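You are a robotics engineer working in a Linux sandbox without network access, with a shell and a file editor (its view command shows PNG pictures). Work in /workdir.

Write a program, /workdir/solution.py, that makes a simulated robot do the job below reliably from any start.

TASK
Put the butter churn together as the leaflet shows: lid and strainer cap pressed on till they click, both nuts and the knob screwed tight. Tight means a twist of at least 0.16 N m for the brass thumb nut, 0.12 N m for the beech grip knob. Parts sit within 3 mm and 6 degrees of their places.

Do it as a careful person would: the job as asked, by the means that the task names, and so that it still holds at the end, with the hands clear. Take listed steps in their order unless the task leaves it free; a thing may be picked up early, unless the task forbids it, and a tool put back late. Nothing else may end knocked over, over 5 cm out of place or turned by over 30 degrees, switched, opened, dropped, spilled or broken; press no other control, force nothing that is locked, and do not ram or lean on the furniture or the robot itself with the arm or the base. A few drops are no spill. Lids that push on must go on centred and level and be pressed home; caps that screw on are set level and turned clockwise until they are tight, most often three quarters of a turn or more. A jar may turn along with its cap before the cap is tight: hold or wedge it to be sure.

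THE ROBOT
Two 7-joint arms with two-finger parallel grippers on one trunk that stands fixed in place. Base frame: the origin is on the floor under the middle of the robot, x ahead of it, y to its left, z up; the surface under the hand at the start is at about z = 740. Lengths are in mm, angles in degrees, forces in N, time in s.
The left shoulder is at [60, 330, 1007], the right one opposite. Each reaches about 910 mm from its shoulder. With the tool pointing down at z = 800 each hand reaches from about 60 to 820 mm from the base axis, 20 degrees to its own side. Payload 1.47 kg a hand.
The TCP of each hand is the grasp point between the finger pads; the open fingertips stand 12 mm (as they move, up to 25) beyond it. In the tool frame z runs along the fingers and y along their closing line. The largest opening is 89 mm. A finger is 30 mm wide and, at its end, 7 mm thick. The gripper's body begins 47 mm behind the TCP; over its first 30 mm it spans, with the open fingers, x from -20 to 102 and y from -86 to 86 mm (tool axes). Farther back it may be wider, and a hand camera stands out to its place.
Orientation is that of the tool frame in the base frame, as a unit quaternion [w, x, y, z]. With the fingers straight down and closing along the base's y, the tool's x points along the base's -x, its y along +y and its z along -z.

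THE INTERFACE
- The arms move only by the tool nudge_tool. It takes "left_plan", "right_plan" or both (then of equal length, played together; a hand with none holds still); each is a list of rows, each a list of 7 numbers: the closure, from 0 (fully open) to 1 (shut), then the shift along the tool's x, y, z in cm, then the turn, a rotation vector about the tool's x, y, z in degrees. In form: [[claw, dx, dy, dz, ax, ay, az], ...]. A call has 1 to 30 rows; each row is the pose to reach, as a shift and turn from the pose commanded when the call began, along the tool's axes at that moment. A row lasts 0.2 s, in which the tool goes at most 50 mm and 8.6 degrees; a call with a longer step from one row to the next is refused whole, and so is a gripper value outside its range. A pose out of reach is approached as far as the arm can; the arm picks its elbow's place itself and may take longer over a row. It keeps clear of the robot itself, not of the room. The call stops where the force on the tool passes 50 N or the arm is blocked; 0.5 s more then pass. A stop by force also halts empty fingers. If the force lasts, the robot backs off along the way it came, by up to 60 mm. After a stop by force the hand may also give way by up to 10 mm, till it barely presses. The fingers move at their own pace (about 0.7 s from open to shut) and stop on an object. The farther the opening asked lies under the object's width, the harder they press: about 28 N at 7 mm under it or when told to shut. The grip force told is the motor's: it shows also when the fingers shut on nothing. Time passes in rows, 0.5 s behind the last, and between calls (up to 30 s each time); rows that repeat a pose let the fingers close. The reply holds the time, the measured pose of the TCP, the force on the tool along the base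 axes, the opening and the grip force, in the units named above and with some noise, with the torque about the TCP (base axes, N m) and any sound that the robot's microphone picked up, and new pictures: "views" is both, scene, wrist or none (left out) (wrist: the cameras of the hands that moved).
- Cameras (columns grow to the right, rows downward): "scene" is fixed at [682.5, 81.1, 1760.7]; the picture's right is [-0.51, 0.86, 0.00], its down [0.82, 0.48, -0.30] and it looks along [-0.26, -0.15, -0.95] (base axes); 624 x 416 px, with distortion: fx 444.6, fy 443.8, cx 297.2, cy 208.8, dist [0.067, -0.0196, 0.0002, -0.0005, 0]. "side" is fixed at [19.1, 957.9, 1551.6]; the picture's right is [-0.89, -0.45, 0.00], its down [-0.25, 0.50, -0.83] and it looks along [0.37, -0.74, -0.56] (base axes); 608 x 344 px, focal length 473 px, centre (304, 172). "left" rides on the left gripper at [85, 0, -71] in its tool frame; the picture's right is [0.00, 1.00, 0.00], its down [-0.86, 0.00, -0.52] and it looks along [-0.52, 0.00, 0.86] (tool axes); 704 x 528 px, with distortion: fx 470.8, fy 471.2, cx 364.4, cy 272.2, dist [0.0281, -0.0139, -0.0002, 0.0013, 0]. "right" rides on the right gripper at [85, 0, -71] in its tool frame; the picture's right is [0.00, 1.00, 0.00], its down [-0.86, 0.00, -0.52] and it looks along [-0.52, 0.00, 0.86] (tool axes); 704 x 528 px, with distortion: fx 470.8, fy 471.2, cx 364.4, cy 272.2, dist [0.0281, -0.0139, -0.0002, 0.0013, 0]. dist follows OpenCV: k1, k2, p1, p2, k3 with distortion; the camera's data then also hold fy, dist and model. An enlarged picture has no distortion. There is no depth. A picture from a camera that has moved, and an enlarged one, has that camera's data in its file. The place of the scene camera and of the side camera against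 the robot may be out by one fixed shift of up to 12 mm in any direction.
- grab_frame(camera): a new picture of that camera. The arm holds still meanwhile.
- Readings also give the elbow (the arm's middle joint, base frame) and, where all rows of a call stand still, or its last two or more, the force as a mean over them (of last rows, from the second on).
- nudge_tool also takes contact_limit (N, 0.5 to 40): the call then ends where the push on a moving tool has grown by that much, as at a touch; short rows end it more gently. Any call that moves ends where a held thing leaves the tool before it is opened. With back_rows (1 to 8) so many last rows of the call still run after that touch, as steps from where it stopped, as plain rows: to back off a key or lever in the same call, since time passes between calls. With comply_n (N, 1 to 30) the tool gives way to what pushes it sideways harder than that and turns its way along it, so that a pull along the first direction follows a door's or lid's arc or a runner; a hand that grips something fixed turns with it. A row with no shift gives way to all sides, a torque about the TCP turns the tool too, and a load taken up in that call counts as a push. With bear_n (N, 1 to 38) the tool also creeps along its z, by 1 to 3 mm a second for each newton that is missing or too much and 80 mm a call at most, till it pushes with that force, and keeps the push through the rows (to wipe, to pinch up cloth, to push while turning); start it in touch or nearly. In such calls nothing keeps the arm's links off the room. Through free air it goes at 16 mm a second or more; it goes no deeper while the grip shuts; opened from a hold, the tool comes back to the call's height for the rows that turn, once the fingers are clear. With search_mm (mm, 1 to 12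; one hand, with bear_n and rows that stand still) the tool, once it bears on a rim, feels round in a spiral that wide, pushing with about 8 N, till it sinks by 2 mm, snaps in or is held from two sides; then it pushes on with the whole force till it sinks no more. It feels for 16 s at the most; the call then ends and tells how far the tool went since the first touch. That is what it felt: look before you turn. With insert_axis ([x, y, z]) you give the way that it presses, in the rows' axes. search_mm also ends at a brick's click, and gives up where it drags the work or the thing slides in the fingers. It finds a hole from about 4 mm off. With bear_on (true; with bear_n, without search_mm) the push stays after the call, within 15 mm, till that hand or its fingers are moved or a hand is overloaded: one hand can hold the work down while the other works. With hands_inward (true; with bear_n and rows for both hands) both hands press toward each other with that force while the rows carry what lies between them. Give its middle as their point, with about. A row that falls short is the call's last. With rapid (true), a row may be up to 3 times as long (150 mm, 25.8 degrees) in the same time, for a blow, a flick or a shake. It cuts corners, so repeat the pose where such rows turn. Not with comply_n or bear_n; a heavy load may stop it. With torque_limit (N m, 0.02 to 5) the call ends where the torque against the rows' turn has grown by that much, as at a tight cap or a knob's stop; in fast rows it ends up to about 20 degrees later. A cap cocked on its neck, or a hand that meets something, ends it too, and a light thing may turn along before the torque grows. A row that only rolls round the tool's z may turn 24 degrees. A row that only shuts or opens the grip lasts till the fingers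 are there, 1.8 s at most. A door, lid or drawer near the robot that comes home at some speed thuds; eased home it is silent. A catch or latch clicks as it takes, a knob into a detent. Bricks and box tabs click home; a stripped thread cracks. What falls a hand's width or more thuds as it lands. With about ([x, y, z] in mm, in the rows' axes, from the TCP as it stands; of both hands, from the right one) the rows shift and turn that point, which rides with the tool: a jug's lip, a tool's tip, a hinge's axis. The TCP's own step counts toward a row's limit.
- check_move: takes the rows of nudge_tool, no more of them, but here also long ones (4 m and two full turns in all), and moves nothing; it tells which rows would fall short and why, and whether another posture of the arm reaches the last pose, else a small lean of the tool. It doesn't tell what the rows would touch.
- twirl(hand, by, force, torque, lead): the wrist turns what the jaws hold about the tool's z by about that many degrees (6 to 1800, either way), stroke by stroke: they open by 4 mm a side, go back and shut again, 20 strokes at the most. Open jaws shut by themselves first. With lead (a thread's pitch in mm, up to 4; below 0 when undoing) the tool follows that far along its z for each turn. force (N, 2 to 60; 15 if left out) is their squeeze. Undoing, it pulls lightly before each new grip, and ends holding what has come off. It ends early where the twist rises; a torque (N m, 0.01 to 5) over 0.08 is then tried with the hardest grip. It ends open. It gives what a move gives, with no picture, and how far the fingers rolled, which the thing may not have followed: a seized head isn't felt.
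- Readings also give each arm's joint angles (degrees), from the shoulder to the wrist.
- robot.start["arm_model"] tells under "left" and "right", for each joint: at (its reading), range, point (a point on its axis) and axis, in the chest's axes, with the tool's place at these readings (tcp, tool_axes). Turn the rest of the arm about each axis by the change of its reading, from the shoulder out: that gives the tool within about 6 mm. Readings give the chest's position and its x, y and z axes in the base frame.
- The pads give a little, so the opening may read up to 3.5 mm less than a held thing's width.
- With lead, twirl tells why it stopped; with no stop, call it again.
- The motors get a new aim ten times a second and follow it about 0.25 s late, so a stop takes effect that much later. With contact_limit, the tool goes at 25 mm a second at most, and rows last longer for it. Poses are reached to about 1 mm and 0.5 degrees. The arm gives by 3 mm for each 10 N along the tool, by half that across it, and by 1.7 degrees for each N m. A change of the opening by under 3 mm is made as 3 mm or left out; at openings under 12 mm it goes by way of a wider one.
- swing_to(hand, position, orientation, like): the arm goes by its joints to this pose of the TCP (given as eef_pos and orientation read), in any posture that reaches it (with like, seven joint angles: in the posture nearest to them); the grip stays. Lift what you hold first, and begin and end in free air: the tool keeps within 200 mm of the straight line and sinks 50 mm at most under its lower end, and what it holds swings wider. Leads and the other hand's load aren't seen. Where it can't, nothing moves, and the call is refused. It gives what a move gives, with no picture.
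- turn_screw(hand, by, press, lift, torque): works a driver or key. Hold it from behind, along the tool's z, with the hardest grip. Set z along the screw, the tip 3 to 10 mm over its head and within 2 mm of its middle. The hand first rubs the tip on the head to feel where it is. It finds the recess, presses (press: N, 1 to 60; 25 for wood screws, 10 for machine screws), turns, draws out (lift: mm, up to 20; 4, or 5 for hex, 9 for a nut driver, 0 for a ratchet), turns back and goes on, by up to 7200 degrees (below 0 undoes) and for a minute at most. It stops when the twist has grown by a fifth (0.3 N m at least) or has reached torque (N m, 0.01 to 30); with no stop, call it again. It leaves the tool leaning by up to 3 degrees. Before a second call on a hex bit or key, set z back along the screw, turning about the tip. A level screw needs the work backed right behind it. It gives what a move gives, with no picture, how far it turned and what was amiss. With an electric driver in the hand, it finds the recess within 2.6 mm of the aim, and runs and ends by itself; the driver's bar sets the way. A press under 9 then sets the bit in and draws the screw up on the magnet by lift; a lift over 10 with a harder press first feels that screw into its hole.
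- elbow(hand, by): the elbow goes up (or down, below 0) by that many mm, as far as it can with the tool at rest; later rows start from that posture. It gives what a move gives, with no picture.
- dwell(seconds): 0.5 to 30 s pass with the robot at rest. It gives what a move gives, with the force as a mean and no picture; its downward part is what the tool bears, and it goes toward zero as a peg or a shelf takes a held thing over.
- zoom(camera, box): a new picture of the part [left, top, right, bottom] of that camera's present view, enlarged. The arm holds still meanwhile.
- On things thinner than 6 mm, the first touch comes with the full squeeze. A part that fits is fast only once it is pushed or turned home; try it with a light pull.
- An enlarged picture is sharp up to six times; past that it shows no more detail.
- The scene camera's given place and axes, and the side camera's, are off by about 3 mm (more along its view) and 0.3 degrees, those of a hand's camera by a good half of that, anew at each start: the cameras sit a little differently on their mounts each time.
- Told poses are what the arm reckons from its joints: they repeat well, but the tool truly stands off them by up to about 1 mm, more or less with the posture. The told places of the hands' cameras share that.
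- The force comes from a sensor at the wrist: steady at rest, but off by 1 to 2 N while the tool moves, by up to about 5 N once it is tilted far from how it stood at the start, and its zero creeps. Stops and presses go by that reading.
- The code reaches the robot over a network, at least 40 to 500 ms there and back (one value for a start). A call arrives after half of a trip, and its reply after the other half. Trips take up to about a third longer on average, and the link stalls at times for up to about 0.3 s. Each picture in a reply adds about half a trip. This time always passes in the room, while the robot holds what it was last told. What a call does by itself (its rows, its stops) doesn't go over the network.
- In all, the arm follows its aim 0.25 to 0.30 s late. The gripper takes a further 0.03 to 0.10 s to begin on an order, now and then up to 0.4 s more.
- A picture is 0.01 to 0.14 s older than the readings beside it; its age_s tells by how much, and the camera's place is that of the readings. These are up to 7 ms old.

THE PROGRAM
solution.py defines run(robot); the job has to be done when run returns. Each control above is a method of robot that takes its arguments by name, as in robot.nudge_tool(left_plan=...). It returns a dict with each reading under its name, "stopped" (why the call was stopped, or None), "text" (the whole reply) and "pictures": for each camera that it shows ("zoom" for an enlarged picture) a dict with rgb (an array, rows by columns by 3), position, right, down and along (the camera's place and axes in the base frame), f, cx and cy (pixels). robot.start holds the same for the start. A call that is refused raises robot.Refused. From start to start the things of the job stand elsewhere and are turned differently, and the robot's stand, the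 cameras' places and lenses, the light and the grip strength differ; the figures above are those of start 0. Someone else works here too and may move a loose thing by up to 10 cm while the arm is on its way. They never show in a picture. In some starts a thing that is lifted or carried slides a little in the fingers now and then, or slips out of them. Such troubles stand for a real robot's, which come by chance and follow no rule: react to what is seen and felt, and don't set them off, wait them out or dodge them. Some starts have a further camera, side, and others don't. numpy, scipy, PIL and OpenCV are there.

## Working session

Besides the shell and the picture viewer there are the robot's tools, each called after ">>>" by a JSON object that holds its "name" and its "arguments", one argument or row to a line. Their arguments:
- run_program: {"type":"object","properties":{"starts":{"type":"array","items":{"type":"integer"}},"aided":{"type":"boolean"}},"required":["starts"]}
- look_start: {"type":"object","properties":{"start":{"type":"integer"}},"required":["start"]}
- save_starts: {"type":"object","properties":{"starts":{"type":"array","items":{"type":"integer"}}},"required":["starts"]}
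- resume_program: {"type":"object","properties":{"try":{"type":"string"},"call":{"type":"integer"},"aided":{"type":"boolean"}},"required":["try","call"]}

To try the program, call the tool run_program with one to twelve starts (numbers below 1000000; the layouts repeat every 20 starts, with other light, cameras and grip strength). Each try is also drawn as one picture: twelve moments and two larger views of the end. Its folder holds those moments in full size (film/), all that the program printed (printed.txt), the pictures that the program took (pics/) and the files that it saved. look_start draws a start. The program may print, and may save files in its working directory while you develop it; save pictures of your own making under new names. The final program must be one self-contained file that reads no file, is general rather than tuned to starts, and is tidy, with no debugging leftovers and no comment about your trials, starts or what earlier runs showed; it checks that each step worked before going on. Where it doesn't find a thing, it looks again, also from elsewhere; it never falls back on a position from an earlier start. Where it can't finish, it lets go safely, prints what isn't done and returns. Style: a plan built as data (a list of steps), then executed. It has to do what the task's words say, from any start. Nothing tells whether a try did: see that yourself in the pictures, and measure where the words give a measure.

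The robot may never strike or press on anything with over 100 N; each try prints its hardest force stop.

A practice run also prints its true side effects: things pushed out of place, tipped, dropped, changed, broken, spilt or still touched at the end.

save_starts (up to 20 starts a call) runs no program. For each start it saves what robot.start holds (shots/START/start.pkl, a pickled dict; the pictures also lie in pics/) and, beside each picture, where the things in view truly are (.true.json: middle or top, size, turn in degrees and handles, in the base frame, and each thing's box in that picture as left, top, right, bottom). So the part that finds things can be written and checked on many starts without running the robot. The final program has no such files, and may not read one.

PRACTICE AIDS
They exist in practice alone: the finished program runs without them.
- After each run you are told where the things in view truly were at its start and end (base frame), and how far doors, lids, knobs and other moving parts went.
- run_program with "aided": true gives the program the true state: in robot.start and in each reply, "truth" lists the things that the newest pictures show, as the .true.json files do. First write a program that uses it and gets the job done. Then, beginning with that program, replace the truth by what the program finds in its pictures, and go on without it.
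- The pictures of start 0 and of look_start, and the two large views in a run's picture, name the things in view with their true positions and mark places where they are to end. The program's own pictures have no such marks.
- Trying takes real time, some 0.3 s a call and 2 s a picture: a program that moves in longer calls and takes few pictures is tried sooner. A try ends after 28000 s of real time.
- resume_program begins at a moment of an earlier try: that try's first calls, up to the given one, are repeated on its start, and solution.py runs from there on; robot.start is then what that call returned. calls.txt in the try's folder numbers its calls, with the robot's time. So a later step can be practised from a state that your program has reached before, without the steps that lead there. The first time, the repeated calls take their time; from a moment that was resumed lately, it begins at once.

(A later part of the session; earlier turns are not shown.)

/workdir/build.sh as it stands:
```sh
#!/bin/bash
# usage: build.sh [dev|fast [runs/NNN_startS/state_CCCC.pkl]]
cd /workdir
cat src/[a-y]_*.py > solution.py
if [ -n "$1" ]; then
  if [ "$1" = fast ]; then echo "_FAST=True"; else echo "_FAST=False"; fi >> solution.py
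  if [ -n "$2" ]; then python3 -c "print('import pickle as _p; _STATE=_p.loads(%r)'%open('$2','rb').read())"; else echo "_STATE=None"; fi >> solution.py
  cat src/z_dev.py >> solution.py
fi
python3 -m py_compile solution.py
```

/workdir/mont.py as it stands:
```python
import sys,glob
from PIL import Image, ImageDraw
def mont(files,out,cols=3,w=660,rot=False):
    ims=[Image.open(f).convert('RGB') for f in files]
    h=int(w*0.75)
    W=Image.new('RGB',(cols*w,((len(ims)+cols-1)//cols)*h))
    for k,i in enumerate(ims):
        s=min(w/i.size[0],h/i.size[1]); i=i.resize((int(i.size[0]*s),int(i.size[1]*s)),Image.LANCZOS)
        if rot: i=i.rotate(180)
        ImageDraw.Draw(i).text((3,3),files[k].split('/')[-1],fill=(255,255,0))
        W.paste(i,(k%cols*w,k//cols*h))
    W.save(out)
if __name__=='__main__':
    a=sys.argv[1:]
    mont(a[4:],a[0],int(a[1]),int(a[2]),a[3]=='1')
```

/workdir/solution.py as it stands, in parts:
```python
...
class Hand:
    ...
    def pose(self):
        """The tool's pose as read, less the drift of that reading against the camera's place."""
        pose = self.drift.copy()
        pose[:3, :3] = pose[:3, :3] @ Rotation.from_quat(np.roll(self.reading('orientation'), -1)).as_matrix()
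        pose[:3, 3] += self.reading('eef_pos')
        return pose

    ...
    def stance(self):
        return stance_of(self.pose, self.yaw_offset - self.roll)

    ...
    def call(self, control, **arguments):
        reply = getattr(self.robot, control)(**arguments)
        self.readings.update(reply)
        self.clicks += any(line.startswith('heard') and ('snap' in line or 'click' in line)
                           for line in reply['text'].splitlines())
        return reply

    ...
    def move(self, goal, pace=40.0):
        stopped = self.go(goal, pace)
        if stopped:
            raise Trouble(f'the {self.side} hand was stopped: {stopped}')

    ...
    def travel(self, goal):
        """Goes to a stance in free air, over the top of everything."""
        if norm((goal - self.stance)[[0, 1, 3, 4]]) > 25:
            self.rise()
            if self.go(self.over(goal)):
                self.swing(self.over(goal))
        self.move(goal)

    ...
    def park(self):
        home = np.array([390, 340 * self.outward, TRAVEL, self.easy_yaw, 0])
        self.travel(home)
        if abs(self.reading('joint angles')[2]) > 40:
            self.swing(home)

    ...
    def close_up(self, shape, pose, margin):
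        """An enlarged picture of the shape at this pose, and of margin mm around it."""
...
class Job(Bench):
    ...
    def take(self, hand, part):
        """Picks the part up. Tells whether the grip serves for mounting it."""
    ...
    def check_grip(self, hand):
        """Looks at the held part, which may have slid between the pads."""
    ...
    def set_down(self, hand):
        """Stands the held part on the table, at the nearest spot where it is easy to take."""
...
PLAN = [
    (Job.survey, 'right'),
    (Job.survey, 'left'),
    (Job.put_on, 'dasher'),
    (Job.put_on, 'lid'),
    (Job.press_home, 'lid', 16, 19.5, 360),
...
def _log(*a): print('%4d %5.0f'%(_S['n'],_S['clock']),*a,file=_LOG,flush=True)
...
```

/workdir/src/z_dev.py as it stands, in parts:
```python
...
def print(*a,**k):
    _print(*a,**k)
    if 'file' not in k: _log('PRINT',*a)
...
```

>>> {"name": "run_program", "arguments": {
  "starts": [0,101,102,104],
  "aided": true
}}

```text
start 0: the program ran to its end; ended at 278 s after 173 calls; force stops 0; side effects: none; picture: runs/031_start0/film.png
truly, at the start (base frame, mm): glass churn jar middle [532.0, 14.0, 811.0], turned -103.0 degrees; beech dasher middle [439.0, 204.0, 828.0], turned -76.0 degrees; brass washer middle [582.0, -298.0, 755.0], turned -59.0 degrees; brass pinion middle [453.0, -189.0, 748.0], turned -87.0 degrees; crank wheel middle [615.0, -184.0, 795.0], turned -106.0 degrees; red bearing bar middle [382.0, -248.0, 749.0], turned 28.0 degrees; red churn lid middle [594.0, 211.0, 786.0], turned -90.0 degrees; brass thumb nut middle [522.0, -236.0, 748.0], turned -106.0 degrees; brass thumb nut middle [462.0, -284.0, 748.0], turned -97.0 degrees; white strainer cap middle [469.0, 339.0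, 748.0], turned -98.0 degrees; beech grip knob middle [574.0, 337.0, 768.0], turned -126.0 degrees; washer rest middle [582.0, -298.0, 747.0], turned -59.0 degrees; dasher block middle [439.0, 204.0, 753.0], turned -96.0 degrees
truly, at the end (base frame, mm): glass churn jar middle [533.0, 15.0, 811.0], turned -102.0 degrees; beech dasher middle [533.0, 15.0, 830.0], turned -88.0 degrees; brass pinion middle [533.0, 15.0, 901.0], turned 1.0 degrees; crank wheel middle [535.0, -54.0, 925.0], turned 179.0 degrees; red bearing bar middle [382.0, -248.0, 749.0], turned 28.0 degrees; red churn lid middle [533.0, 10.0, 917.0], turned -88.0 degrees; brass thumb nut middle [522.0, -236.0, 748.0], turned -106.0 degrees; brass thumb nut middle [462.0, -284.0, 748.0], turned -97.0 degrees; white strainer cap middle [469.0, 339.0, 748.0], turned -98.0 degrees; beech grip knob middle [574.0, 337.0, 768.0], turned -126.0 degrees; leaflet middle [798.0, -20.0, 873.0], turned -91.0 degrees; dasher block middle [439.0, 204.0, 753.0], turned -96.0 degrees; washer rest middle [582.0, -298.0, 747.0], turned -59.0 degrees
NOT DONE put_on crank wheel the crank wheel is not seen on its seat

start 101: the program ran to its end; ended at 282 s after 200 calls; force stops 0; side effects: none; picture: runs/031_start101/film.png
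truly, at the start (base frame, mm): glass churn jar middle [523.0, 17.0, 811.0], turned -96.0 degrees; beech dasher middle [462.0, 158.0, 828.0], turned -48.0 degrees; brass washer middle [533.0, -271.0, 755.0], turned -84.0 degrees; brass pinion middle [439.0, -171.0, 748.0], turned -114.0 degrees; crank wheel middle [526.0, -146.0, 795.0], turned -94.0 degrees; red bearing bar middle [376.0, -124.0, 749.0], turned 33.0 degrees; red churn lid middle [628.0, 283.0, 786.0], turned -89.0 degrees; brass thumb nut middle [586.0, -245.0, 748.0], turned -108.0 degrees; brass thumb nut middle [526.0, -330.0, 748.0], turned -101.0 degrees; white strainer cap middle [378.0, 260.0, 748.0], turned -63.0 degrees; beech grip knob middle [510.0, 333.0, 768.0], turned -97.0 degrees; dasher block middle [462.0, 158.0, 753.0], turned -68.0 degrees; washer rest middle [533.0, -271.0, 747.0], turned -84.0 degrees
truly, at the end (base frame, mm): glass churn jar middle [523.0, 17.0, 811.0], turned -96.0 degrees; beech dasher middle [523.0, 17.0, 830.0], turned 1.0 degrees; brass pinion middle [523.0, 16.0, 901.0], turned -179.0 degrees; crank wheel middle [524.0, -52.0, 925.0], turned 172.0 degrees; red bearing bar middle [376.0, -124.0, 749.0], turned 33.0 degrees; red churn lid middle [523.0, 12.0, 917.0], turned -89.0 degrees; brass thumb nut middle [586.0, -245.0, 748.0], turned -108.0 degrees; brass thumb nut middle [526.0, -330.0, 748.0], turned -101.0 degrees; white strainer cap middle [378.0, 260.0, 748.0], turned -63.0 degrees; beech grip knob middle [510.0, 333.0, 768.0], turned -97.0 degrees; leaflet middle [765.0, -37.0, 873.0], turned -91.0 degrees; washer rest middle [533.0, -271.0, 747.0], turned -84.0 degrees; dasher block middle [462.0, 159.0, 753.0], turned -68.0 degrees
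NOT DONE put_on crank wheel the crank wheel is not seen on its seat

start 102: the program ran to its end; ended at 264 s after 185 calls; force stops 1, the hardest at 50 N; side effects: ch wheel is still touched; picture: runs/031_start102/film.png
truly, at the start (base frame, mm): glass churn jar middle [510.0, 39.0, 811.0], turned -95.0 degrees; beech dasher middle [493.0, 227.0, 828.0], turned -95.0 degrees; brass washer middle [694.0, -306.0, 755.0], turned -67.0 degrees; brass pinion middle [479.0, -148.0, 748.0], turned -83.0 degrees; crank wheel middle [610.0, -161.0, 795.0], turned -94.0 degrees; red bearing bar middle [382.0, -207.0, 749.0], turned 14.0 degrees; red churn lid middle [628.0, 244.0, 786.0], turned -91.0 degrees; brass thumb nut middle [450.0, -292.0, 748.0], turned -107.0 degrees; brass thumb nut middle [475.0, -341.0, 748.0], turned -61.0 degrees; white strainer cap middle [558.0, 362.0, 748.0], turned -72.0 degrees; beech grip knob middle [387.0, 365.0, 768.0], turned -94.0 degrees; dasher block middle [493.0, 227.0, 753.0], turned -115.0 degrees; washer rest middle [694.0, -306.0, 747.0], turned -67.0 degrees
truly, at the end (base frame, mm): glass churn jar middle [510.0, 39.0, 811.0], turned -95.0 degrees; beech dasher middle [510.0, 39.0, 830.0], turned -88.0 degrees; brass pinion middle [511.0, 39.0, 901.0], turned 2.0 degrees; crank wheel middle [511.0, -29.0, 993.0], turned 63.0 degrees; red bearing bar middle [382.0, -207.0, 749.0], turned 14.0 degrees; red churn lid middle [511.0, 34.0, 916.0], turned -89.0 degrees; brass thumb nut middle [450.0, -292.0, 748.0], turned -107.0 degrees; brass thumb nut middle [475.0, -341.0, 748.0], turned -61.0 degrees; white strainer cap middle [558.0, 362.0, 748.0], turned -72.0 degrees; beech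 grip knob middle [387.0, 365.0, 768.0], turned -94.0 degrees; leaflet middle [815.0, -42.0, 873.0], turned -95.0 degrees; dasher block middle [492.0, 226.0, 753.0], turned -115.0 degrees; washer rest middle [694.0, -306.0, 747.0], turned -67.0 degrees
NOT DONE put_on crank wheel the crank wheel does not go onto its seat

start 104: the program ran to its end; ended at 198 s after 135 calls; force stops 0; side effects: none; picture: runs/031_start104/film.png
truly, at the start (base frame, mm): glass churn jar middle [481.0, 15.0, 811.0], turned -92.0 degrees; beech dasher middle [383.0, 223.0, 828.0], turned -80.0 degrees; brass washer middle [607.0, -257.0, 755.0], turned -105.0 degrees; brass pinion middle [456.0, -95.0, 748.0], turned -99.0 degrees; crank wheel middle [565.0, -127.0, 795.0], turned -112.0 degrees; red bearing bar middle [388.0, -164.0, 749.0], turned 15.0 degrees; red churn lid middle [625.0, 304.0, 786.0], turned -90.0 degrees; brass thumb nut middle [465.0, -250.0, 748.0], turned -98.0 degrees; brass thumb nut middle [399.0, -326.0, 748.0], turned -115.0 degrees; white strainer cap middle [505.0, 296.0, 748.0], turned -119.0 degrees; beech grip knob middle [406.0, 329.0, 768.0], turned -86.0 degrees; dasher block middle [383.0, 223.0, 753.0], turned -100.0 degrees; washer rest middle [607.0, -257.0, 747.0], turned -105.0 degrees; leaflet middle [788.0, 9.0, 873.0], turned -85.0 degrees
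truly, at the end (base frame, mm): glass churn jar middle [481.0, 15.0, 811.0], turned -92.0 degrees; beech dasher middle [481.0, 15.0, 830.0], turned -91.0 degrees; brass washer middle [481.0, 15.0, 892.0], turned -15.0 degrees; brass pinion middle [422.0, -54.0, 748.0], turned -97.0 degrees; crank wheel middle [565.0, -127.0, 795.0], turned -112.0 degrees; red bearing bar middle [388.0, -164.0, 749.0], turned 15.0 degrees; red churn lid middle [481.0, 10.0, 917.0], turned -90.0 degrees; brass thumb nut middle [465.0, -250.0, 748.0], turned -98.0 degrees; brass thumb nut middle [399.0, -326.0, 748.0], turned -115.0 degrees; white strainer cap middle [505.0, 296.0, 748.0], turned -119.0 degrees; beech grip knob middle [406.0, 329.0, 768.0], turned -86.0 degrees; washer rest middle [607.0, -257.0, 747.0], turned -105.0 degrees; dasher block middle [382.0, 223.0, 753.0], turned -100.0 degrees; leaflet middle [788.0, 9.0, 873.0], turned -85.0 degrees
NOT DONE put_on pinion the pinion is not between the fingers
```

```bash
cd /workdir; for s in 0 101 102 104; do echo == $s; ./lg 031_start$s | grep -E "grip|MISS|PRINT|lower_onto|STEP put_on \('(crank|pin)|heard" | cut -c1-190 | tail -22; done
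```

```text
== 0
 16 12 MISS pinion 0.14 [455.7 -283.6 740. 1. 0. ] TRUE [453. -189. 740. -87. 0.]
 17 12 MISS pinion 0.15 [516.4 -237.2 740. 9.1 0. ] TRUE [453. -189. 740. -87. 0.]
 50 68 grip dasher 0.79 d [0.8 -0. 0.1] [-0.1 -0.2 0. ] at [-0.7 0. 24.7] SLID w 6.9 F 28.0 [531.1 15.6 904. 91.4 0.2] TRUE [531. 15. 903. -88. 0.]
 55 80 grip dasher 0.74 d [-0.1 0.1 0.1] [0.2 -0.3 -0.1] at [0.1 -0. 24.8] SLID w 6.9 F 28.3 [532.7 14.5 749. 91.5 0.1] TRUE [533. 14. 748. -88. 0.]
 55 80 lower_onto ('dasher', True, 'off', ([0.5, 0.1, 1.5]), ([532.5, 14.9, 918.9, 181.4, 0.5]), ([-0.2, -0.2, 0. ]))
 73 104 grip lid 0.76 d [0.1 0. -0.9] [-0.3 0.2 0.1] at [0.3 0. 25.3] SLID w 26.0 F 27.6 [532.5 132.7 952.5 -88.5 0.4] TRUE [532.8 133.5 952. -88. 0. ]
 79 118 grip lid 0.74 d [-0. 0.1 -0.2] [-0. 0.1 -0.1] at [0.4 0. 24.4] w 26.0 F 27.6 [532.1 15.1 872.1 -88. 0.3] TRUE [532.8 15.5 871. -88. 0. ]
 79 118 lower_onto ('lid', True, 'off', ([0.2, 0.9, 3.1]), ([533.4, -37.8, 948.6, 182. , -0.1]), ([-0.1, -0.3, -1.5]))
 100 150 left [] ['heard: snap'] [533.8 13.1 915.1 272. -0.2] F [-9.1 5.4 24.3] w 12.4 J [31. 22. 3. 97. -1. 61. 126.]
 118 177 grip washer 0.78 d [-0.5 -0.1 0.8] [-0.1 -0.1 -0. ] at [-2. -0. 29.7] SLID w 22.1 F 28.1 [532. 14.9 957.1 -163.5 0.3] TRUE [533. 16. 959. 17. 0.]
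 123 186 grip washer 0.68 d [0.8 -0.1 -0.5] [0.1 5.5 -0.2] at [-2.6 -0.1 30.5] SLID w 22.1 F 28.1 [532.3 14.4 889.2 -164. 5.3] TRUE [533. 15. 890. 16. 0.]
 123 186 lower_onto ('washer', True, 'off', ([0.4, 0.3, -0.6]), ([532. , 8.5, 916.2, -93.9, 15.1]), ([-1.3, -0.3, 3.9]))
 127 190 STEP put_on ('pinion',)
 141 212 grip pinion 0.74 d [-1.9 0. 1.3] [-0.1 -2.3 0. ] at [-0.9 -0. 25. ] SLID w 23.2 F 28.1 [533.1 12.8 956.1 91.2 2. ] TRUE [533. 15. 958. 1. 0.]
 146 219 grip pinion 0.66 d [-1. -0.2 0.9] [0.2 -0.5 0. ] at [-2.8 0. 26.3] w 23.2 F 27.7 [532.9 13.3 907.3 92.5 0.6] TRUE [532. 15. 910. 2. 2.]
 147 238 lower_onto ('pinion', True, 'off', ([1.3, 0.3, -2.4]), ([532.4, 15.5, 921.1, -58.5, 2.8]), ([-2.9, -0.9, 7.7]))
 151 242 STEP put_on ('crank wheel',)
 165 264 grip crank wheel 0.68 d [-0.5 0.2 -1.1] [-0.2 -6.3 -0. ] at [0.3 0. 26. ] SLID w 16.1 F 28.3 [587.7 3.8 992.5 -88.1 83.3] TRUE [590.8 -42.5 930. -89. 83. ]
 170 272 grip crank wheel 0.46 d [-0.1 -0.2 0. ] [-0.1 -0.1 0.2] at [-0.2 0.2 25. ] w 16.1 F 27.9 [531.8 3.1 936.1 7. 90. ] TRUE [523.6 -55.2 872. 6. 90. ]
 170 272 lower_onto ('crank wheel', True, 'off', ([0.1, 0.4, -1.6]), ([535.2, -77.7, 909.6, -87.6, 96.4]), ([0.1, 0.7, 0.5]))
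 173 278 MISS crank wheel 0.40 [531.8 2.7 936.7 10.9 90.7] TRUE [546.5 -54.2 873. 179. 90. ]
 173 278 PRINT NOT DONE put_on crank wheel the crank wheel is not seen on its seat
== 101
 53 70 grip dasher 0.72 d [1.4 0. -0.8] [0.3 -1.2 0.2] at [-0.4 0. 25.2] SLID w 6.7 F 28.4 [521.3 17.8 748.4 90.4 0.9] TRUE [523. 17. 748. 1. 0.]
 53 70 lower_onto ('dasher', True, 'off', ([-0.6, -0.4, 0.6]), ([522.4, 17.9, 917.8, 180.6, 0.3]), ([0. , 0.2, 0.2]))
 71 92 grip lid 0.79 d [-0.1 0.2 -0.3] [-0.3 -0.2 0.1] at [0. 0. 25.1] w 26.1 F 28.1 [521.8 136.9 953.4 -89.3 0.8] TRUE [521.9 137.5 952. -89. 1. ]
 77 104 grip lid 0.78 d [-0.5 0.1 0. ] [-0.1 0.1 0.2] at [0. 0. 25.1] w 26.1 F 28.0 [522. 17.8 871.8 -88.9 0.3] TRUE [521.9 17.5 871. -89. 0. ]
 77 104 lower_onto ('lid', True, 'off', ([0.6, -0.1, 2.5]), ([523.3, -35.6, 948.7, 181.3, 0.1]), ([-0.2, -0.2, -1.7]))
 101 135 left [] ['heard: snap'] [524. 17.8 915.4 270.7 -0. ] F [-8.5 6.5 30. ] w 16.8 J [37. 20. -4. 100. 2. 60. 123.]
 119 163 grip washer 0.85 d [0.5 0.1 0.2] [-0. -1.3 0.1] at [-1.4 -0. 30.1] w 22.0 F 27.7 [521.8 16.3 956.8 -164.2 1.4] TRUE [522. 18. 958. 16. 0.]
 124 169 grip washer 0.82 d [-0.4 0.1 1. ] [-0.1 -2.6 -0.1] at [-1.4 -0. 30.1] w 22.0 F 27.8 [522.7 15.8 906.9 -163.5 2.2] TRUE [524. 18. 908. 16. 1.]
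 125 173 lower_onto ('washer', True, 'off', ([0.6, -0.7, 0. ]), ([523.6, 24.4, 916.1, -94. , -14.3]), ([-0.7, 0.2, 1. ]))
 129 176 STEP put_on ('pinion',)
 143 196 grip pinion 0.72 d [0.5 0.2 -0.3] [-0.1 -0.1 -0.1] at [-0.7 0. 24.7] w 23.2 F 28.0 [521.5 16.8 957.6 -88.9 0.2] TRUE [522. 16. 957. -179. 0.]
 148 204 grip pinion 0.73 d [-2.3 0. 2.1] [-0. -1.6 0.1] at [-0.7 0. 24.7] SLID w 23.2 F 27.7 [522.5 14.3 891.3 -89.2 1.4] TRUE [523. 17. 893. -179. 0.]
 148 204 lower_onto ('pinion', True, 'off', ([0.3, -1.8, -1.5]), ([522.4, 17.3, 922.1, -88.8, 0.2]), ([-0.2, 0.4, 0.6]))
 152 208 STEP put_on ('crank wheel',)
 182 260 grip crank wheel 0.75 d [-0.3 -0.2 -2.1] [0.2 -5.9 0.1] at [-0.5 0. 26.3] SLID w 15.9 F 28.1 [578.6 3.3 993. -90.7 84.3] TRUE [579.6 -42.5 930. -93. 84. ]
 186 264 grip crank wheel 0.75 d [-0. 0. -0.1] [0.1 -0.3 0.2] at [-0.8 -0.2 24.3] SLID w 15.9 F 28.7 [522.7 4.5 977.6 -110.3 89.5] TRUE [529.9 -41.6 914. -115. 90. ]
 187 266 lower_onto ('crank wheel', False, 'off', ([-0.4, -0.1, 65.4]), ([524.7, -75.9, 977.6, -88.6, 95.6]), ([-0.4, -1.4, -2.1]))
 192 270 grip crank wheel 0.76 d [0. 0. -0.2] [0. -0.3 -0. ] at [-0.8 -0.1 24.1] w 15.9 F 28.0 [577.4 5. 999.7 0.3 90. ] TRUE [567.6 -52.6 936. 8. 90. ]
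 197 278 grip crank wheel 0.52 d [0. 0. -0.3] [0. -0.5 0. ] at [-0.8 -0.1 24.1] w 15.9 F 27.7 [522.7 4.1 936. -133.1 89.5] TRUE [532.5 -44.3 872. -138. 90. ]
 197 278 lower_onto ('crank wheel', True, 'off', ([-0.2, -0.2, -0.5]), ([524. , -75.9, 910.7, -89.2, 96.1]), ([-0.3, -1.6, 0.2]))
 200 282 MISS crank wheel 0.37 [522.6 4.4 936.4 132.1 90.5] TRUE [535.4 -53.6 873. 172. 90. ]
 200 282 PRINT NOT DONE put_on crank wheel the crank wheel is not seen on its seat
== 102
 69 97 grip lid 0.80 d [-0.2 0.2 -0.9] [0. 0.2 0. ] at [-0.1 0. 25.9] w 25.9 F 27.7 [510.1 158.2 954.7 -88.9 0.2] TRUE [509.9 159.5 953. -89. 0. ]
 75 110 grip lid 0.76 d [-0.2 -0. -0.6] [0.1 0.2 0.1] at [-0.1 0. 25.9] SLID w 25.9 F 27.9 [509.7 38. 872.5 -88.4 0.3] TRUE [509.8 39.5 871. -88. 0. ]
 75 110 lower_onto ('lid', True, 'off', ([-0.4, -0.2, 1.9]), ([511.2, -15.1, 949.7, 181.7, 0.1]), ([0.1, 0.3, -2.6]))
 96 138 left [] the force on the tool passed i ['heard: snap'] [511.2 37.8 914.9 271.6 0.4] F [-1.4 0.8 2.2] w 16.0 J [31. 16. 2. 106. -1. 59. 125.]
 114 166 grip washer 0.84 d [-1. 0. 0.9] [0. -1.4 -0.1] at [-0.2 0. 25.3] SLID w 22.1 F 27.5 [510.9 39.3 955.7 -164. 1.1] TRUE [510. 40. 957. 16. 1.]
 119 175 grip washer 0.74 d [2.5 0. -2.4] [0.1 2.6 -0. ] at [-1.2 0. 26.2] SLID w 22.1 F 27.5 [512.4 40.7 894.2 -164.5 2.9] TRUE [511. 40. 892. 15. 2.]
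 119 175 lower_onto ('washer', True, 'off', ([0.3, 2.5, 3.8]), ([512.2, 38.8, 915.5, -94.5, 1.8]), ([-0.3, -0.4, 0.3]))
 123 179 STEP put_on ('pinion',)
 137 201 grip pinion 0.75 d [-1.4 -0. 1. ] [0. -1.2 0. ] at [-0.3 0. 25.2] SLID w 23.0 F 27.9 [514.2 38.4 958.8 91.5 1.2] TRUE [513. 39. 959. 2. 1.]
 142 210 grip pinion 0.71 d [-0.9 0. 0.7] [0. -1. -0.] at [-1.6 -0. 26.3] w 23.0 F 28.0 [512.2 37.3 891.9 92. 0.9] TRUE [511. 39. 893. 2. 1.]
 142 210 lower_onto ('pinion', True, 'off', ([0.3, -0.2, -0.9]), ([512. , 39.3, 922.9, -88.1, 1.4]), ([-0.1, -0.2, 0.7]))
 146 215 STEP put_on ('crank wheel',)
 160 237 grip crank wheel 0.66 d [-0.4 0.1 -2.4] [-0.4 -8.9 0.1] at [0.9 0. 26.1] SLID w 16.0 F 28.1 [567.9 27.7 991. -90.3 81.4] TRUE [566.6 -17.5 927. -88. 82. ]
 164 241 grip crank wheel 0.67 d [-0.2 -0.2 0.4] [-0.3 0.1 0.1] at [0.5 0.1 23.7] w 16.0 F 27.8 [513.4 25.1 979.1 123.5 90.4] TRUE [508.6 -42. 914. 73. 91. ]
 165 243 lower_onto ('crank wheel', False, 'off', ([0.9, -0.6, 68. ]), ([514.8, -53.7, 977.2, -88.6, 99.1]), ([0.2, -3.2, -2.7]))
 170 248 grip crank wheel 0.63 d [-0.5 0.3 0.8] [0. 0.2 -0.1] at [0.5 0.1 23.7] w 16.0 F 27.1 [567.7 27.1 999.1 87.9 90.5] TRUE [562.7 -39.7 934. 68. 91. ]
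 174 251 grip crank wheel 0.66 d [-0.2 -0.1 0.3] [-0.2 -0. 0.1] at [0.5 0.1 23.7] w 16.0 F 27.9 [511. 26.7 981.1 -58.4 90. ] TRUE [502.9 -36.1 916. 38. 90. ]
 175 254 lower_onto ('crank wheel', False, 'off', ([-0.6, -0.5, 68.4]), ([514.7, -53.3, 977.9, -87.1, 98.8]), ([0.4, -3.2, -2.5]))
 180 258 grip crank wheel 0.69 d [-0.3 0.1 0.4] [-0.1 -0. -0.1] at [0.5 0.1 23.7] w 16.0 F 28.3 [566.4 26.2 999. -143.8 89.9] TRUE [560.7 -39.6 934. 57. 90. ]
 184 262 grip crank wheel 0.65 d [-0.6 0. 1.1] [-0.2 0.1 0. ] at [0.5 0.1 23.7] SLID w 16.0 F 28.0 [512.7 26.6 979.8 134.1 90.2] TRUE [505.1 -39.9 915. 59. 90. ]
 185 264 lower_onto ('crank wheel', False, 'off', ([-0.5, 1.4, 67.8]), ([513.3, -52.8, 977.5, -88.8, 99. ]), ([0.2, -2.8, -2.5]))
 185 264 PRINT NOT DONE put_on crank wheel the crank wheel does not go onto its seat
== 104
 16 12 MISS pinion 0.14 [457.9 -250.4 740. -1.9 0. ] TRUE [456. -95. 740. -99. 0.]
 17 12 MISS pinion 0.15 [394.8 -320.8 740. -36. 0. ] TRUE [456. -95. 740. -99. 0.]
 49 64 grip dasher 0.86 d [-0.6 0.1 -0.3] [0.2 0.3 0. ] at [1. 0. 26.1] w 6.8 F 27.9 [480.7 14.9 903.1 89.1 0.3] TRUE [480. 17. 903. -91. 0.]
 54 76 grip dasher 0.78 d [-1.2 -0. 0.5] [0.1 -0.1 -0.1] at [1. 0. 26.1] SLID w 6.8 F 27.9 [480.7 13. 747.4 89.7 0.1] TRUE [481. 15. 748. -90. 0.]
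 54 76 lower_onto ('dasher', True, 'off', ([-0.2, 0. , 0.1]), ([480.7, 13.1, 919. , 179.6, 0.2]), ([0.4, 0.2, 0. ]))
 72 100 grip lid 0.84 d [-0.4 0.1 -0.5] [-0.2 0.4 -0.1] at [-0. 0. 25.6] SLID w 25.8 F 27.7 [481.5 131.2 952.5 -91.1 0.8] TRUE [481.1 133.5 952. -91. 1. ]
 78 112 grip lid 0.81 d [0. -0. 0.] [0. -0. 0.] at [-0.4 0.1 25.1] w 25.8 F 27.6 [481.1 13.6 871.4 -90.5 0.2] TRUE [481. 15.5 871. -90. 0. ]
 78 112 lower_onto ('lid', True, 'off', ([0.3, 0.7, 2.3]), ([481. , -39.3, 948.6, 179.4, -0.3]), ([0.1, -0.1, -2.2]))
 99 142 left [] ['heard: snap'] [484. 12.7 915. 269.5 -0.2] F [-3.4 4.3 22.9] w 17.3 J [46. 14. -11. 108. 3. 58. 124.]
 117 170 grip washer 0.86 d [0.2 -0. -0. ] [0.1 -0.5 -0.1] at [-0.9 -0. 25.9] w 22.1 F 27.8 [482. 14.4 958.1 164.2 0.5] TRUE [482. 14. 958. -15. 0.]
 122 178 grip washer 0.70 d [0.1 -0. 0.1] [0. -0.5 -0.1] at [-0.9 -0. 25.9] SLID w 22.1 F 27.9 [481.5 16. 892.1 164.2 0.5] TRUE [481. 16. 892. -15. 0.]
 122 178 lower_onto ('washer', True, 'off', ([0.3, 0.5, 2.1]), ([481.4, 16.8, 915.5, -85.6, -0.3]), ([-0.1, 0.2, 0.1]))
 126 182 STEP put_on ('pinion',)
 135 198 MISS pinion 0.12 [455.9 -98.9 739.9 -9.2 0. ] TRUE [422. -54. 740. -97. 0.]
 135 198 PRINT NOT DONE put_on pinion the pinion is not between the fingers
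```

```bash
cd /workdir && ls runs/031_start0/pics | tail -5; ls runs/031_start102/pics | tail -4; ls runs/031_start102/ runs/031_start102/film; python3 mont.py /tmp/m.png 2 700 0 $(ls runs/031_start0/pics/*zoom.png | tail -3) $(ls runs/031_start102/pics/*zoom.png | tail -1)
```

```text
198_zoom.png
202_zoom.json
202_zoom.png
205_zoom.json
205_zoom.png
214_zoom.json
214_zoom.png
217_zoom.json
217_zoom.png
runs/031_start102/:
calls.txt
film
film.png
log.txt
pics
printed.txt
solution.py
state_0002.pkl
state_0020.pkl
state_0033.pkl
state_0055.pkl
state_0079.pkl
state_0102.pkl
state_0123.pkl
state_0146.pkl

runs/031_start102/film:
00_0s.png
01_16s.png
02_34s.png
03_52s.png
04_69s.png
05_86s.png
06_113s.png
07_134s.png
08_160s.png
09_191s.png
10_227s.png
11_264s.png
```

View /tmp/m.png

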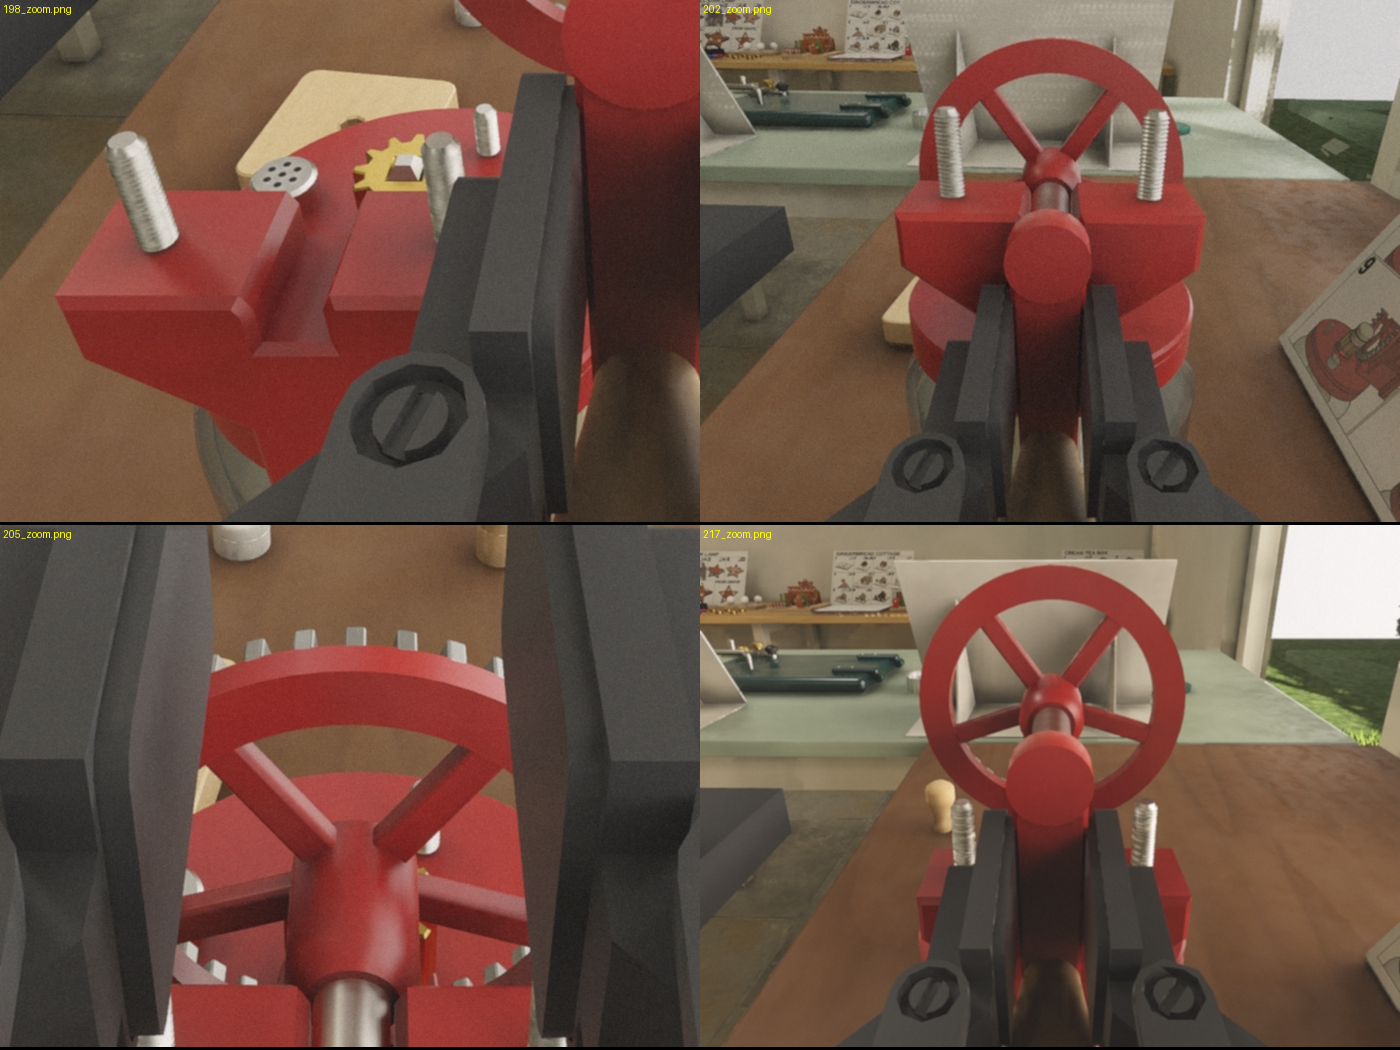

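```bash
cd /workdir && python3 -c "
from PIL import Image
im=Image.open('runs/031_start102/film.png'); print(im.size)
im=Image.open('runs/031_start102/film/11_264s.png'); print(im.size)
"; ./lg 030_start100 | grep -E "wheel"; ./lg 031_start102 | grep -E "sight crank";./lg 031_start101 | grep -E "crank" | head -20
```

```text
(1280, 1000)
(640, 400)
 11 11 sight crank wheel 0.81 [618.3 -172.6 740.1 -106.4 0. ] TRUE [618.2 -172.9 740. -106. 0. ]
 145 208 STEP put_on ('crank wheel',)
 145 208 choose_grasp ('crank wheel', (0, 0), 18.0)
 150 214 sight crank wheel 0.76 [619.1 -172.8 740. -106.4 0. ] TRUE [618.2 -172.9 740. -106. 0. ]
 153 220 sight crank wheel 0.73 [619.2 -172.9 739.7 -106.5 0. ] TRUE [618.2 -172.9 740. -106. 0. ]
 159 229 grip crank wheel 0.73 d [-0.2 0.1 -3.7] [0.1 -13.7 -0.1] at [-1.4 0. 25.9] SLID w 16.0 F 25.9 [587. 3.1 986. -88.2 76.6] TRUE [588.8 -42.5 923. -89. 77. ]
 163 232 grip crank wheel 0.71 d [-0.1 -0.1 0.1] [-0.1 0.1 0.2] at [-1.6 0.1 22.2] w 16.0 F 26.1 [534. 0.9 979.7 114.7 90.4] TRUE [539.3 -65.7 914. 112. 90. ]
 11 11 sight crank wheel 0.83 [611.7 -148.3 740.2 -94. 0. ] TRUE [610.8 -149.5 740. -94. 0. ]
 151 221 sight crank wheel 0.73 [612.5 -149.1 740.2 -94.2 0. ] TRUE [610.8 -149.5 740. -94. 0. ]
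 154 227 sight crank wheel 0.67 [612.3 -149.2 740.2 -93.9 0. ] TRUE [610.8 -149.5 740. -94. 0. ]
 13 12 sight crank wheel 0.83 [526.4 -134.2 739.9 -94.4 0. ] TRUE [526.8 -134.5 740. -94. 0. ]
 152 208 STEP put_on ('crank wheel',)
 152 208 choose_grasp ('crank wheel', (0, 0), 4.2)
 152 208 choose_grasp ('crank wheel', (180, 0), 18.0)
 158 218 sight crank wheel 0.83 [526.1 -134.7 739.2 -94.2 0. ] TRUE [526.8 -134.5 740. -94. 0. ]
 161 224 sight crank wheel 0.56 [526.7 -134. 739.2 -94.3 0. ] TRUE [526.8 -134.5 740. -94. 0. ]
 164 229 choose_grasp ('crank wheel', (0, 0), 4.7)
 164 229 choose_grasp ('crank wheel', (0, 0), 18.0)
 169 238 choose_grasp ('crank wheel', (0, 0), 18.0)
 173 246 sight crank wheel 0.79 [525.8 -154.8 739.4 -94.5 0. ] TRUE [527. -154.5 740. -95. 0. ]
 176 251 sight crank wheel 0.62 [526. -154.9 738.8 -94.7 0. ] TRUE [527. -154.5 740. -95. 0. ]
 182 260 grip crank wheel 0.75 d [-0.3 -0.2 -2.1] [0.2 -5.9 0.1] at [-0.5 0. 26.3] SLID w 15.9 F 28.1 [578.6 3.3 993. -90.7 84.3] TRUE [579.6 -42.5 930. -93. 84. ]
 186 264 grip crank wheel 0.75 d [-0. 0. -0.1] [0.1 -0.3 0.2] at [-0.8 -0.2 24.3] SLID w 15.9 F 28.7 [522.7 4.5 977.6 -110.3 89.5] TRUE [529.9 -41.6 914. -115. 90. ]
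 187 266 lower_onto ('crank wheel', False, 'off', ([-0.4, -0.1, 65.4]), ([524.7, -75.9, 977.6, -88.6, 95.6]), ([-0.4, -1.4, -2.1]))
 192 270 grip crank wheel 0.76 d [0. 0. -0.2] [0. -0.3 -0. ] at [-0.8 -0.1 24.1] w 15.9 F 28.0 [577.4 5. 999.7 0.3 90. ] TRUE [567.6 -52.6 936. 8. 90. ]
 197 278 grip crank wheel 0.52 d [0. 0. -0.3] [0. -0.5 0. ] at [-0.8 -0.1 24.1] w 15.9 F 27.7 [522.7 4.1 936. -133.1 89.5] TRUE [532.5 -44.3 872. -138. 90. ]
 197 278 lower_onto ('crank wheel', True, 'off', ([-0.2, -0.2, -0.5]), ([524. , -75.9, 910.7, -89.2, 96.1]), ([-0.3, -1.6, 0.2]))
 200 282 MISS crank wheel 0.37 [522.6 4.4 936.4 132.1 90.5] TRUE [535.4 -53.6 873. 172. 90. ]
 200 282 PRINT NOT DONE put_on crank wheel the crank wheel is not seen on its seat
```

View /workdir/runs/031_start102/film.png

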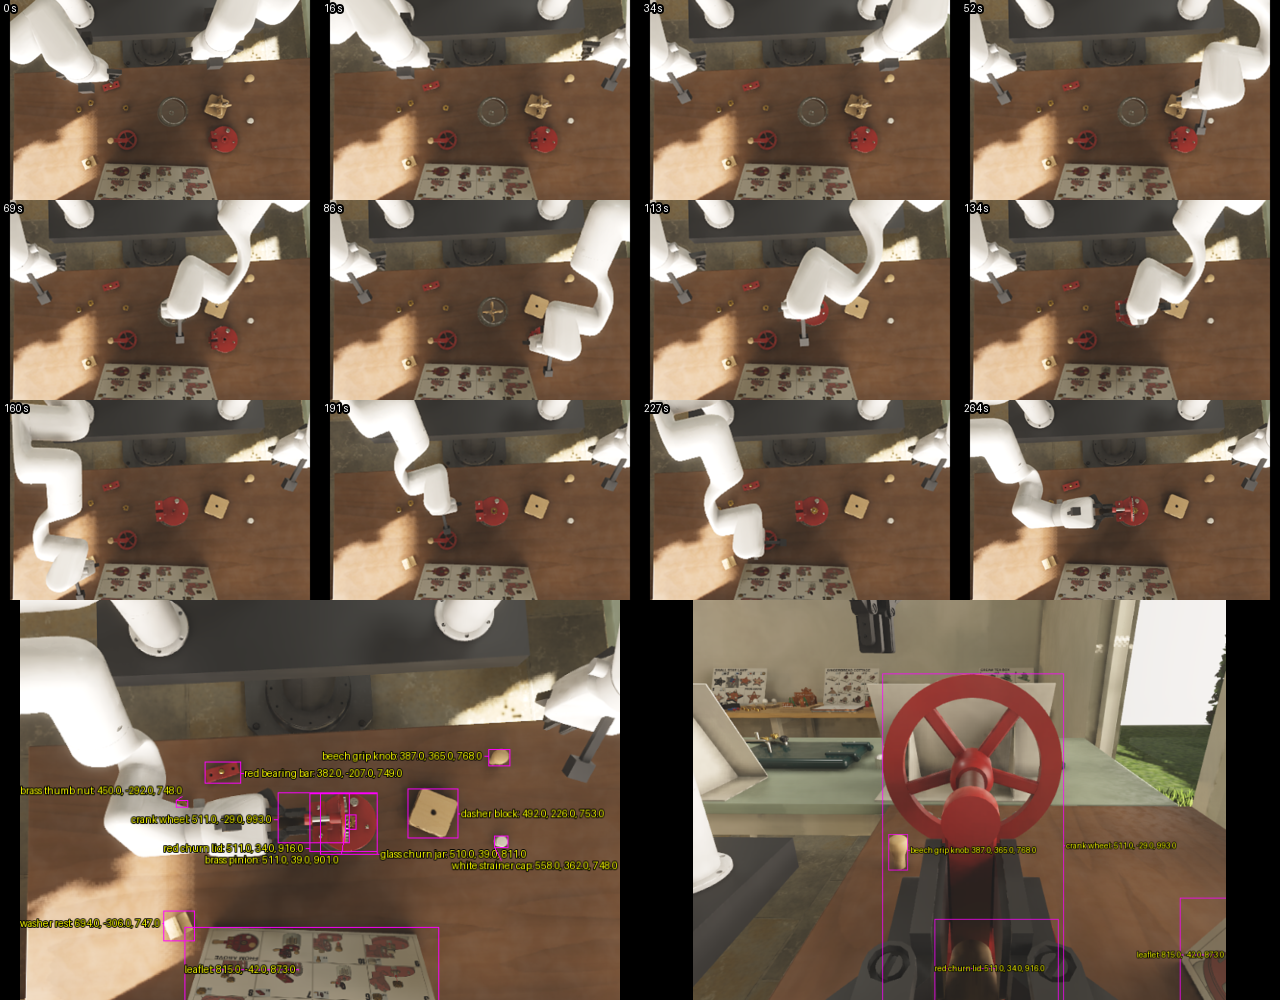

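```bash
cd /workdir && cat > /tmp/exp1.py <<'E'
import dataclasses
def experiment(job,name):
    part=job.parts['crank wheel']; hand=job.hands['right']; left=job.hands['left']
    for k,(at,lean) in enumerate([((24,0,56),0),((28,0,56),0),((24,0,54),0),((20,0,56),0),((28,0,54.5),0)]):
        _log('STEP variant',at,lean)
        part.grasp=dataclasses.replace(part.grasp,at=at,leans=(lean,))
        job.take(hand,part); job.check_grip(hand)
        s=hand.stance.copy(); s2=np.array([560,-130,1060,s[3],45]); hand.move(s2); job.check_grip(hand)
        s2[4]=90; s2[2]=1000; hand.move(s2); job.check_grip(hand)
        hand.call('dwell',seconds=10); job.check_grip(hand)
        hand.move(s2+(0,0,80,0,0)); hand.move(s2); job.check_grip(hand)
        if k<2:
            left.travel(np.array([330,-60,1030,0,-25])); v=left.close_up(part.shape,hand.pose@hand.grip,20); left.park()
        job.set_down(hand)
PLAN[:]=[(experiment,'crank wheel')]
E
./build.sh dev runs/031_start102/state_0146.pkl && cat /tmp/exp1.py >> solution.py; sed -n 140,148p runs/031_start102/calls.txt | cut -c1-150
```

```text
140 204.8 s nudge_tool
141 209.7 s nudge_tool
142 209.8 s zoom
143 212.2 s nudge_tool
144 213.7 s nudge_tool
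145 213.8 s zoom
146 215.0 s nudge_tool
147 216.5 s nudge_tool
148 217.8 s nudge_tool
```

>>> {"name": "resume_program", "arguments": {
  "try": "031_start102",
  "call": 146,
  "aided": true
}}

```text
start 102: the program ran to its end; ended at 415 s after 115 calls; force stops 1, the hardest at 50 N; side effects: ch wheel is still touched; picture: runs/032_start102/film.png
truly, at the start (base frame, mm): glass churn jar middle [510.0, 39.0, 811.0], turned -95.0 degrees; beech dasher middle [493.0, 227.0, 828.0], turned -95.0 degrees; brass washer middle [694.0, -306.0, 755.0], turned -67.0 degrees; brass pinion middle [479.0, -148.0, 748.0], turned -83.0 degrees; crank wheel middle [610.0, -161.0, 795.0], turned -94.0 degrees; red bearing bar middle [382.0, -207.0, 749.0], turned 14.0 degrees; red churn lid middle [628.0, 244.0, 786.0], turned -91.0 degrees; brass thumb nut middle [450.0, -292.0, 748.0], turned -107.0 degrees; brass thumb nut middle [475.0, -341.0, 748.0], turned -61.0 degrees; white strainer cap middle [558.0, 362.0, 748.0], turned -72.0 degrees; beech grip knob middle [387.0, 365.0, 768.0], turned -94.0 degrees; dasher block middle [493.0, 227.0, 753.0], turned -115.0 degrees; washer rest middle [694.0, -306.0, 747.0], turned -67.0 degrees
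truly, at the end (base frame, mm): glass churn jar middle [510.0, 39.0, 811.0], turned -95.0 degrees; beech dasher middle [510.0, 39.0, 830.0], turned -88.0 degrees; brass pinion middle [511.0, 39.0, 901.0], turned 2.0 degrees; crank wheel middle [542.0, -181.0, 1045.0], turned -94.0 degrees; red bearing bar middle [382.0, -207.0, 749.0], turned 14.0 degrees; red churn lid middle [511.0, 34.0, 916.0], turned -89.0 degrees; brass thumb nut middle [450.0, -292.0, 748.0], turned -107.0 degrees; brass thumb nut middle [475.0, -341.0, 748.0], turned -61.0 degrees; white strainer cap middle [558.0, 362.0, 748.0], turned -72.0 degrees; beech grip knob middle [387.0, 365.0, 768.0], turned -94.0 degrees; dasher block middle [492.0, 226.0, 753.0], turned -115.0 degrees; washer rest middle [694.0, -306.0, 747.0], turned -67.0 degrees; leaflet middle [815.0, -42.0, 873.0], turned -95.0 degrees
The crank wheel is not where it was; looking for it.
NOT DONE experiment crank wheel the right hand was stopped: the pose is out of reach
```

```bash
cd /workdir && ./lg 032 | grep -v choose | cut -c1-170
```

```text
 147 216 STEP variant (24, 0, 56) 0
 152 222 sight crank wheel 0.75 [612.4 -149.3 740.2 -94.2 0. ] TRUE [610.8 -149.5 740. -94. 0. ]
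 155 228 sight crank wheel 0.70 [612.2 -149.3 740.2 -94. 0. ] TRUE [610.8 -149.5 740. -94. 0. ]
 159 233 grip crank wheel 0.76 d [-0.1 -0. 0.5] [-0.3 0.3 0.1] at [0.6 0. 25.7] w 16.0 F 28.0 [613. -148.7 1003. -94.4 0.4] TRUE [610.8 -148.5 1003. -94. 0. ]
 161 235 grip crank wheel 0.74 d [0.2 0.2 -0.8] [-0.1 -1.5 -0.1] at [0.6 0. 25.7] SLID w 16.0 F 27.7 [566.5 -56.4 1019.4 -94.7 43.5] TRUE [562. -91.5 975. -95. 44. ]
 163 237 grip crank wheel 0.70 d [-1. -0.1 -0.9] [0. -6.8 -0. ] at [0.8 0.2 24.9] SLID w 16.0 F 27.6 [566.6 -46.5 1014.9 -92.5 81.6] TRUE [561.6 -91.5 952. -93. 82. ]
 165 248 grip crank wheel 0.71 d [-0. 0. 0.] [0. -0.4 0. ] at [-0.2 0.1 24. ] w 16.0 F 27.5 [566.6 -46.6 1015.5 -93.1 81.5] TRUE [561.6 -91.5 952. -93. 82. ]
 168 251 grip crank wheel 0.72 d [0.1 0.1 -0.3] [0. -0.7 -0.1] at [-0.2 0.1 24. ] SLID w 16.0 F 27.9 [566.1 -47.2 1014.2 -92.2 81. ] TRUE [560.6 -92.5 951. -93. 81. ]
 181 277 right ['contact_limit'] touch[] [609.9 -176.9 819.3 -94.1 9.1] F [-0.3 -0.4 -1.7] w 16.0 J [26. 28. -15. 106. 22. 46. -88.]
 184 281 STEP variant (28, 0, 56) 0
 186 283 sight crank wheel 0.74 [612.2 -150.3 740.2 -93.9 0. ] TRUE [610.8 -150.5 740. -94. 0. ]
 189 289 sight crank wheel 0.67 [612. -150.1 740. -93.7 0. ] TRUE [610.8 -150.5 740. -94. 0. ]
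 193 294 grip crank wheel 0.75 d [0.2 0. 0.5] [0.3 0.2 -0.2] at [-0.5 0. 25.5] w 15.7 F 27.6 [613. -150.9 1003.9 -93.9 0.6] TRUE [612.8 -151.5 1003. -94. 1. ]
 195 296 grip crank wheel 0.70 d [0.5 -0.1 -0.2] [0.1 -0.4 -0.3] at [-0.5 0. 25.5] SLID w 15.7 F 27.6 [565.5 -52.8 1020.9 -93.6 44.5] TRUE [561.6 -88.5 976. -93. 45. ]
 197 298 grip crank wheel 0.65 d [-0.6 -0.2 -0.2] [0.1 -2. 0.2] at [0. -0.1 25.3] SLID w 15.7 F 28.2 [565.7 -47.9 1025.4 -92.8 87.6] TRUE [559.4 -92.5 962. -87. 88. ]
 199 309 grip crank wheel 0.68 d [-0.1 0.1 0.2] [0.1 -0.1 0.1] at [-0.6 -0.3 25.1] w 15.7 F 28.0 [565.6 -47.6 1025.2 -94.1 87.5] TRUE [559.6 -92.5 961. -88. 88. ]
 202 312 grip crank wheel 0.69 d [-0. 0.2 0.2] [0.2 -0.1 -0. ] at [-0.6 -0.3 25.1] w 15.7 F 27.9 [565.5 -47.4 1025.3 -86. 87.8] TRUE [558.2 -92.6 961. -81. 88. ]
 215 338 right ['contact_limit'] touch[] [609.5 -177.4 821. -93.8 2.4] F [-0.3 -0.3 -1.7] w 15.7 J [29. 29. -16. 104. 14. 48. -81.]
 218 342 STEP variant (24, 0, 54) 0
 220 344 sight crank wheel 0.75 [611.7 -149.5 740.1 -93.6 0. ] TRUE [609.6 -149.5 740. -93. 0. ]
 223 349 sight crank wheel 0.69 [611.5 -149.2 740. -93.4 0. ] TRUE [609.6 -149.5 740. -93. 0. ]
 227 354 grip crank wheel 0.77 d [0.3 -0. 0.2] [0.2 0.1 -0.1] at [-0.5 0. 26. ] w 16.0 F 27.9 [612.5 -150.1 1005.2 -93.2 0. ] TRUE [611.6 -150.5 1005. -93. 0. ]
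 229 357 grip crank wheel 0.73 d [0.5 0. -1.2] [0.3 -1.9 -0. ] at [-0.5 0. 26. ] SLID w 16.0 F 27.4 [564.6 -57.4 1019.8 -93.4 43.4] TRUE [561.6 -92.5 975. -93. 44. ]
 231 359 grip crank wheel 0.69 d [-1.3 -0.1 -0.7] [0. -6.1 -0.2] at [0.1 0. 24.9] SLID w 16.0 F 28.3 [564.4 -49.3 1015.2 -93.3 82. ] TRUE [561.2 -94.6 952. -96. 82. ]
 233 370 grip crank wheel 0.69 d [-0.1 -0. -0.1] [-0. -0.4 0. ] at [-1.2 -0.1 24.2] w 16.0 F 28.2 [564.4 -49. 1015. -93.4 81.6] TRUE [561. -94.5 952. -95. 82. ]
 236 372 grip crank wheel 0.70 d [-0.2 0. -0. ] [-0. -0.5 -0. ] at [-1.2 -0.1 24.2] w 16.0 F 27.7 [563.9 -48.3 1015. -91.2 81.6] TRUE [559.6 -93.5 952. -93. 82. ]
 241 384 right ['contact_limit'] touch[] [610.3 -175.4 817.9 -93.6 7.9] F [-0.3 -0.4 -1.4] w 16.0 J [28. 29. -16. 105. 22. 46. -88.]
 244 388 STEP variant (20, 0, 56) 0
 246 390 MISS crank wheel 0.07 [604.8 -145.6 740. -93.3 0. ] TRUE [561.8 -166.5 740. -94. 0. ]
 246 390 PRINT The crank wheel is not where it was; looking for it.
 252 397 sight crank wheel 0.82 [549.1 -169.7 740.1 -94.5 0. ] TRUE [548.8 -170.5 740. -94. 0. ]
 255 404 sight crank wheel 0.75 [549.8 -170.9 740. -94.6 0. ] TRUE [548.8 -170.5 740. -94. 0. ]
 258 410 sight crank wheel 0.73 [549.8 -170.8 739.9 -94.6 0. ] TRUE [548.8 -170.5 740. -94. 0. ]
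 261 415 PRINT NOT DONE experiment crank wheel the right hand was stopped: the pose is out of reach
```

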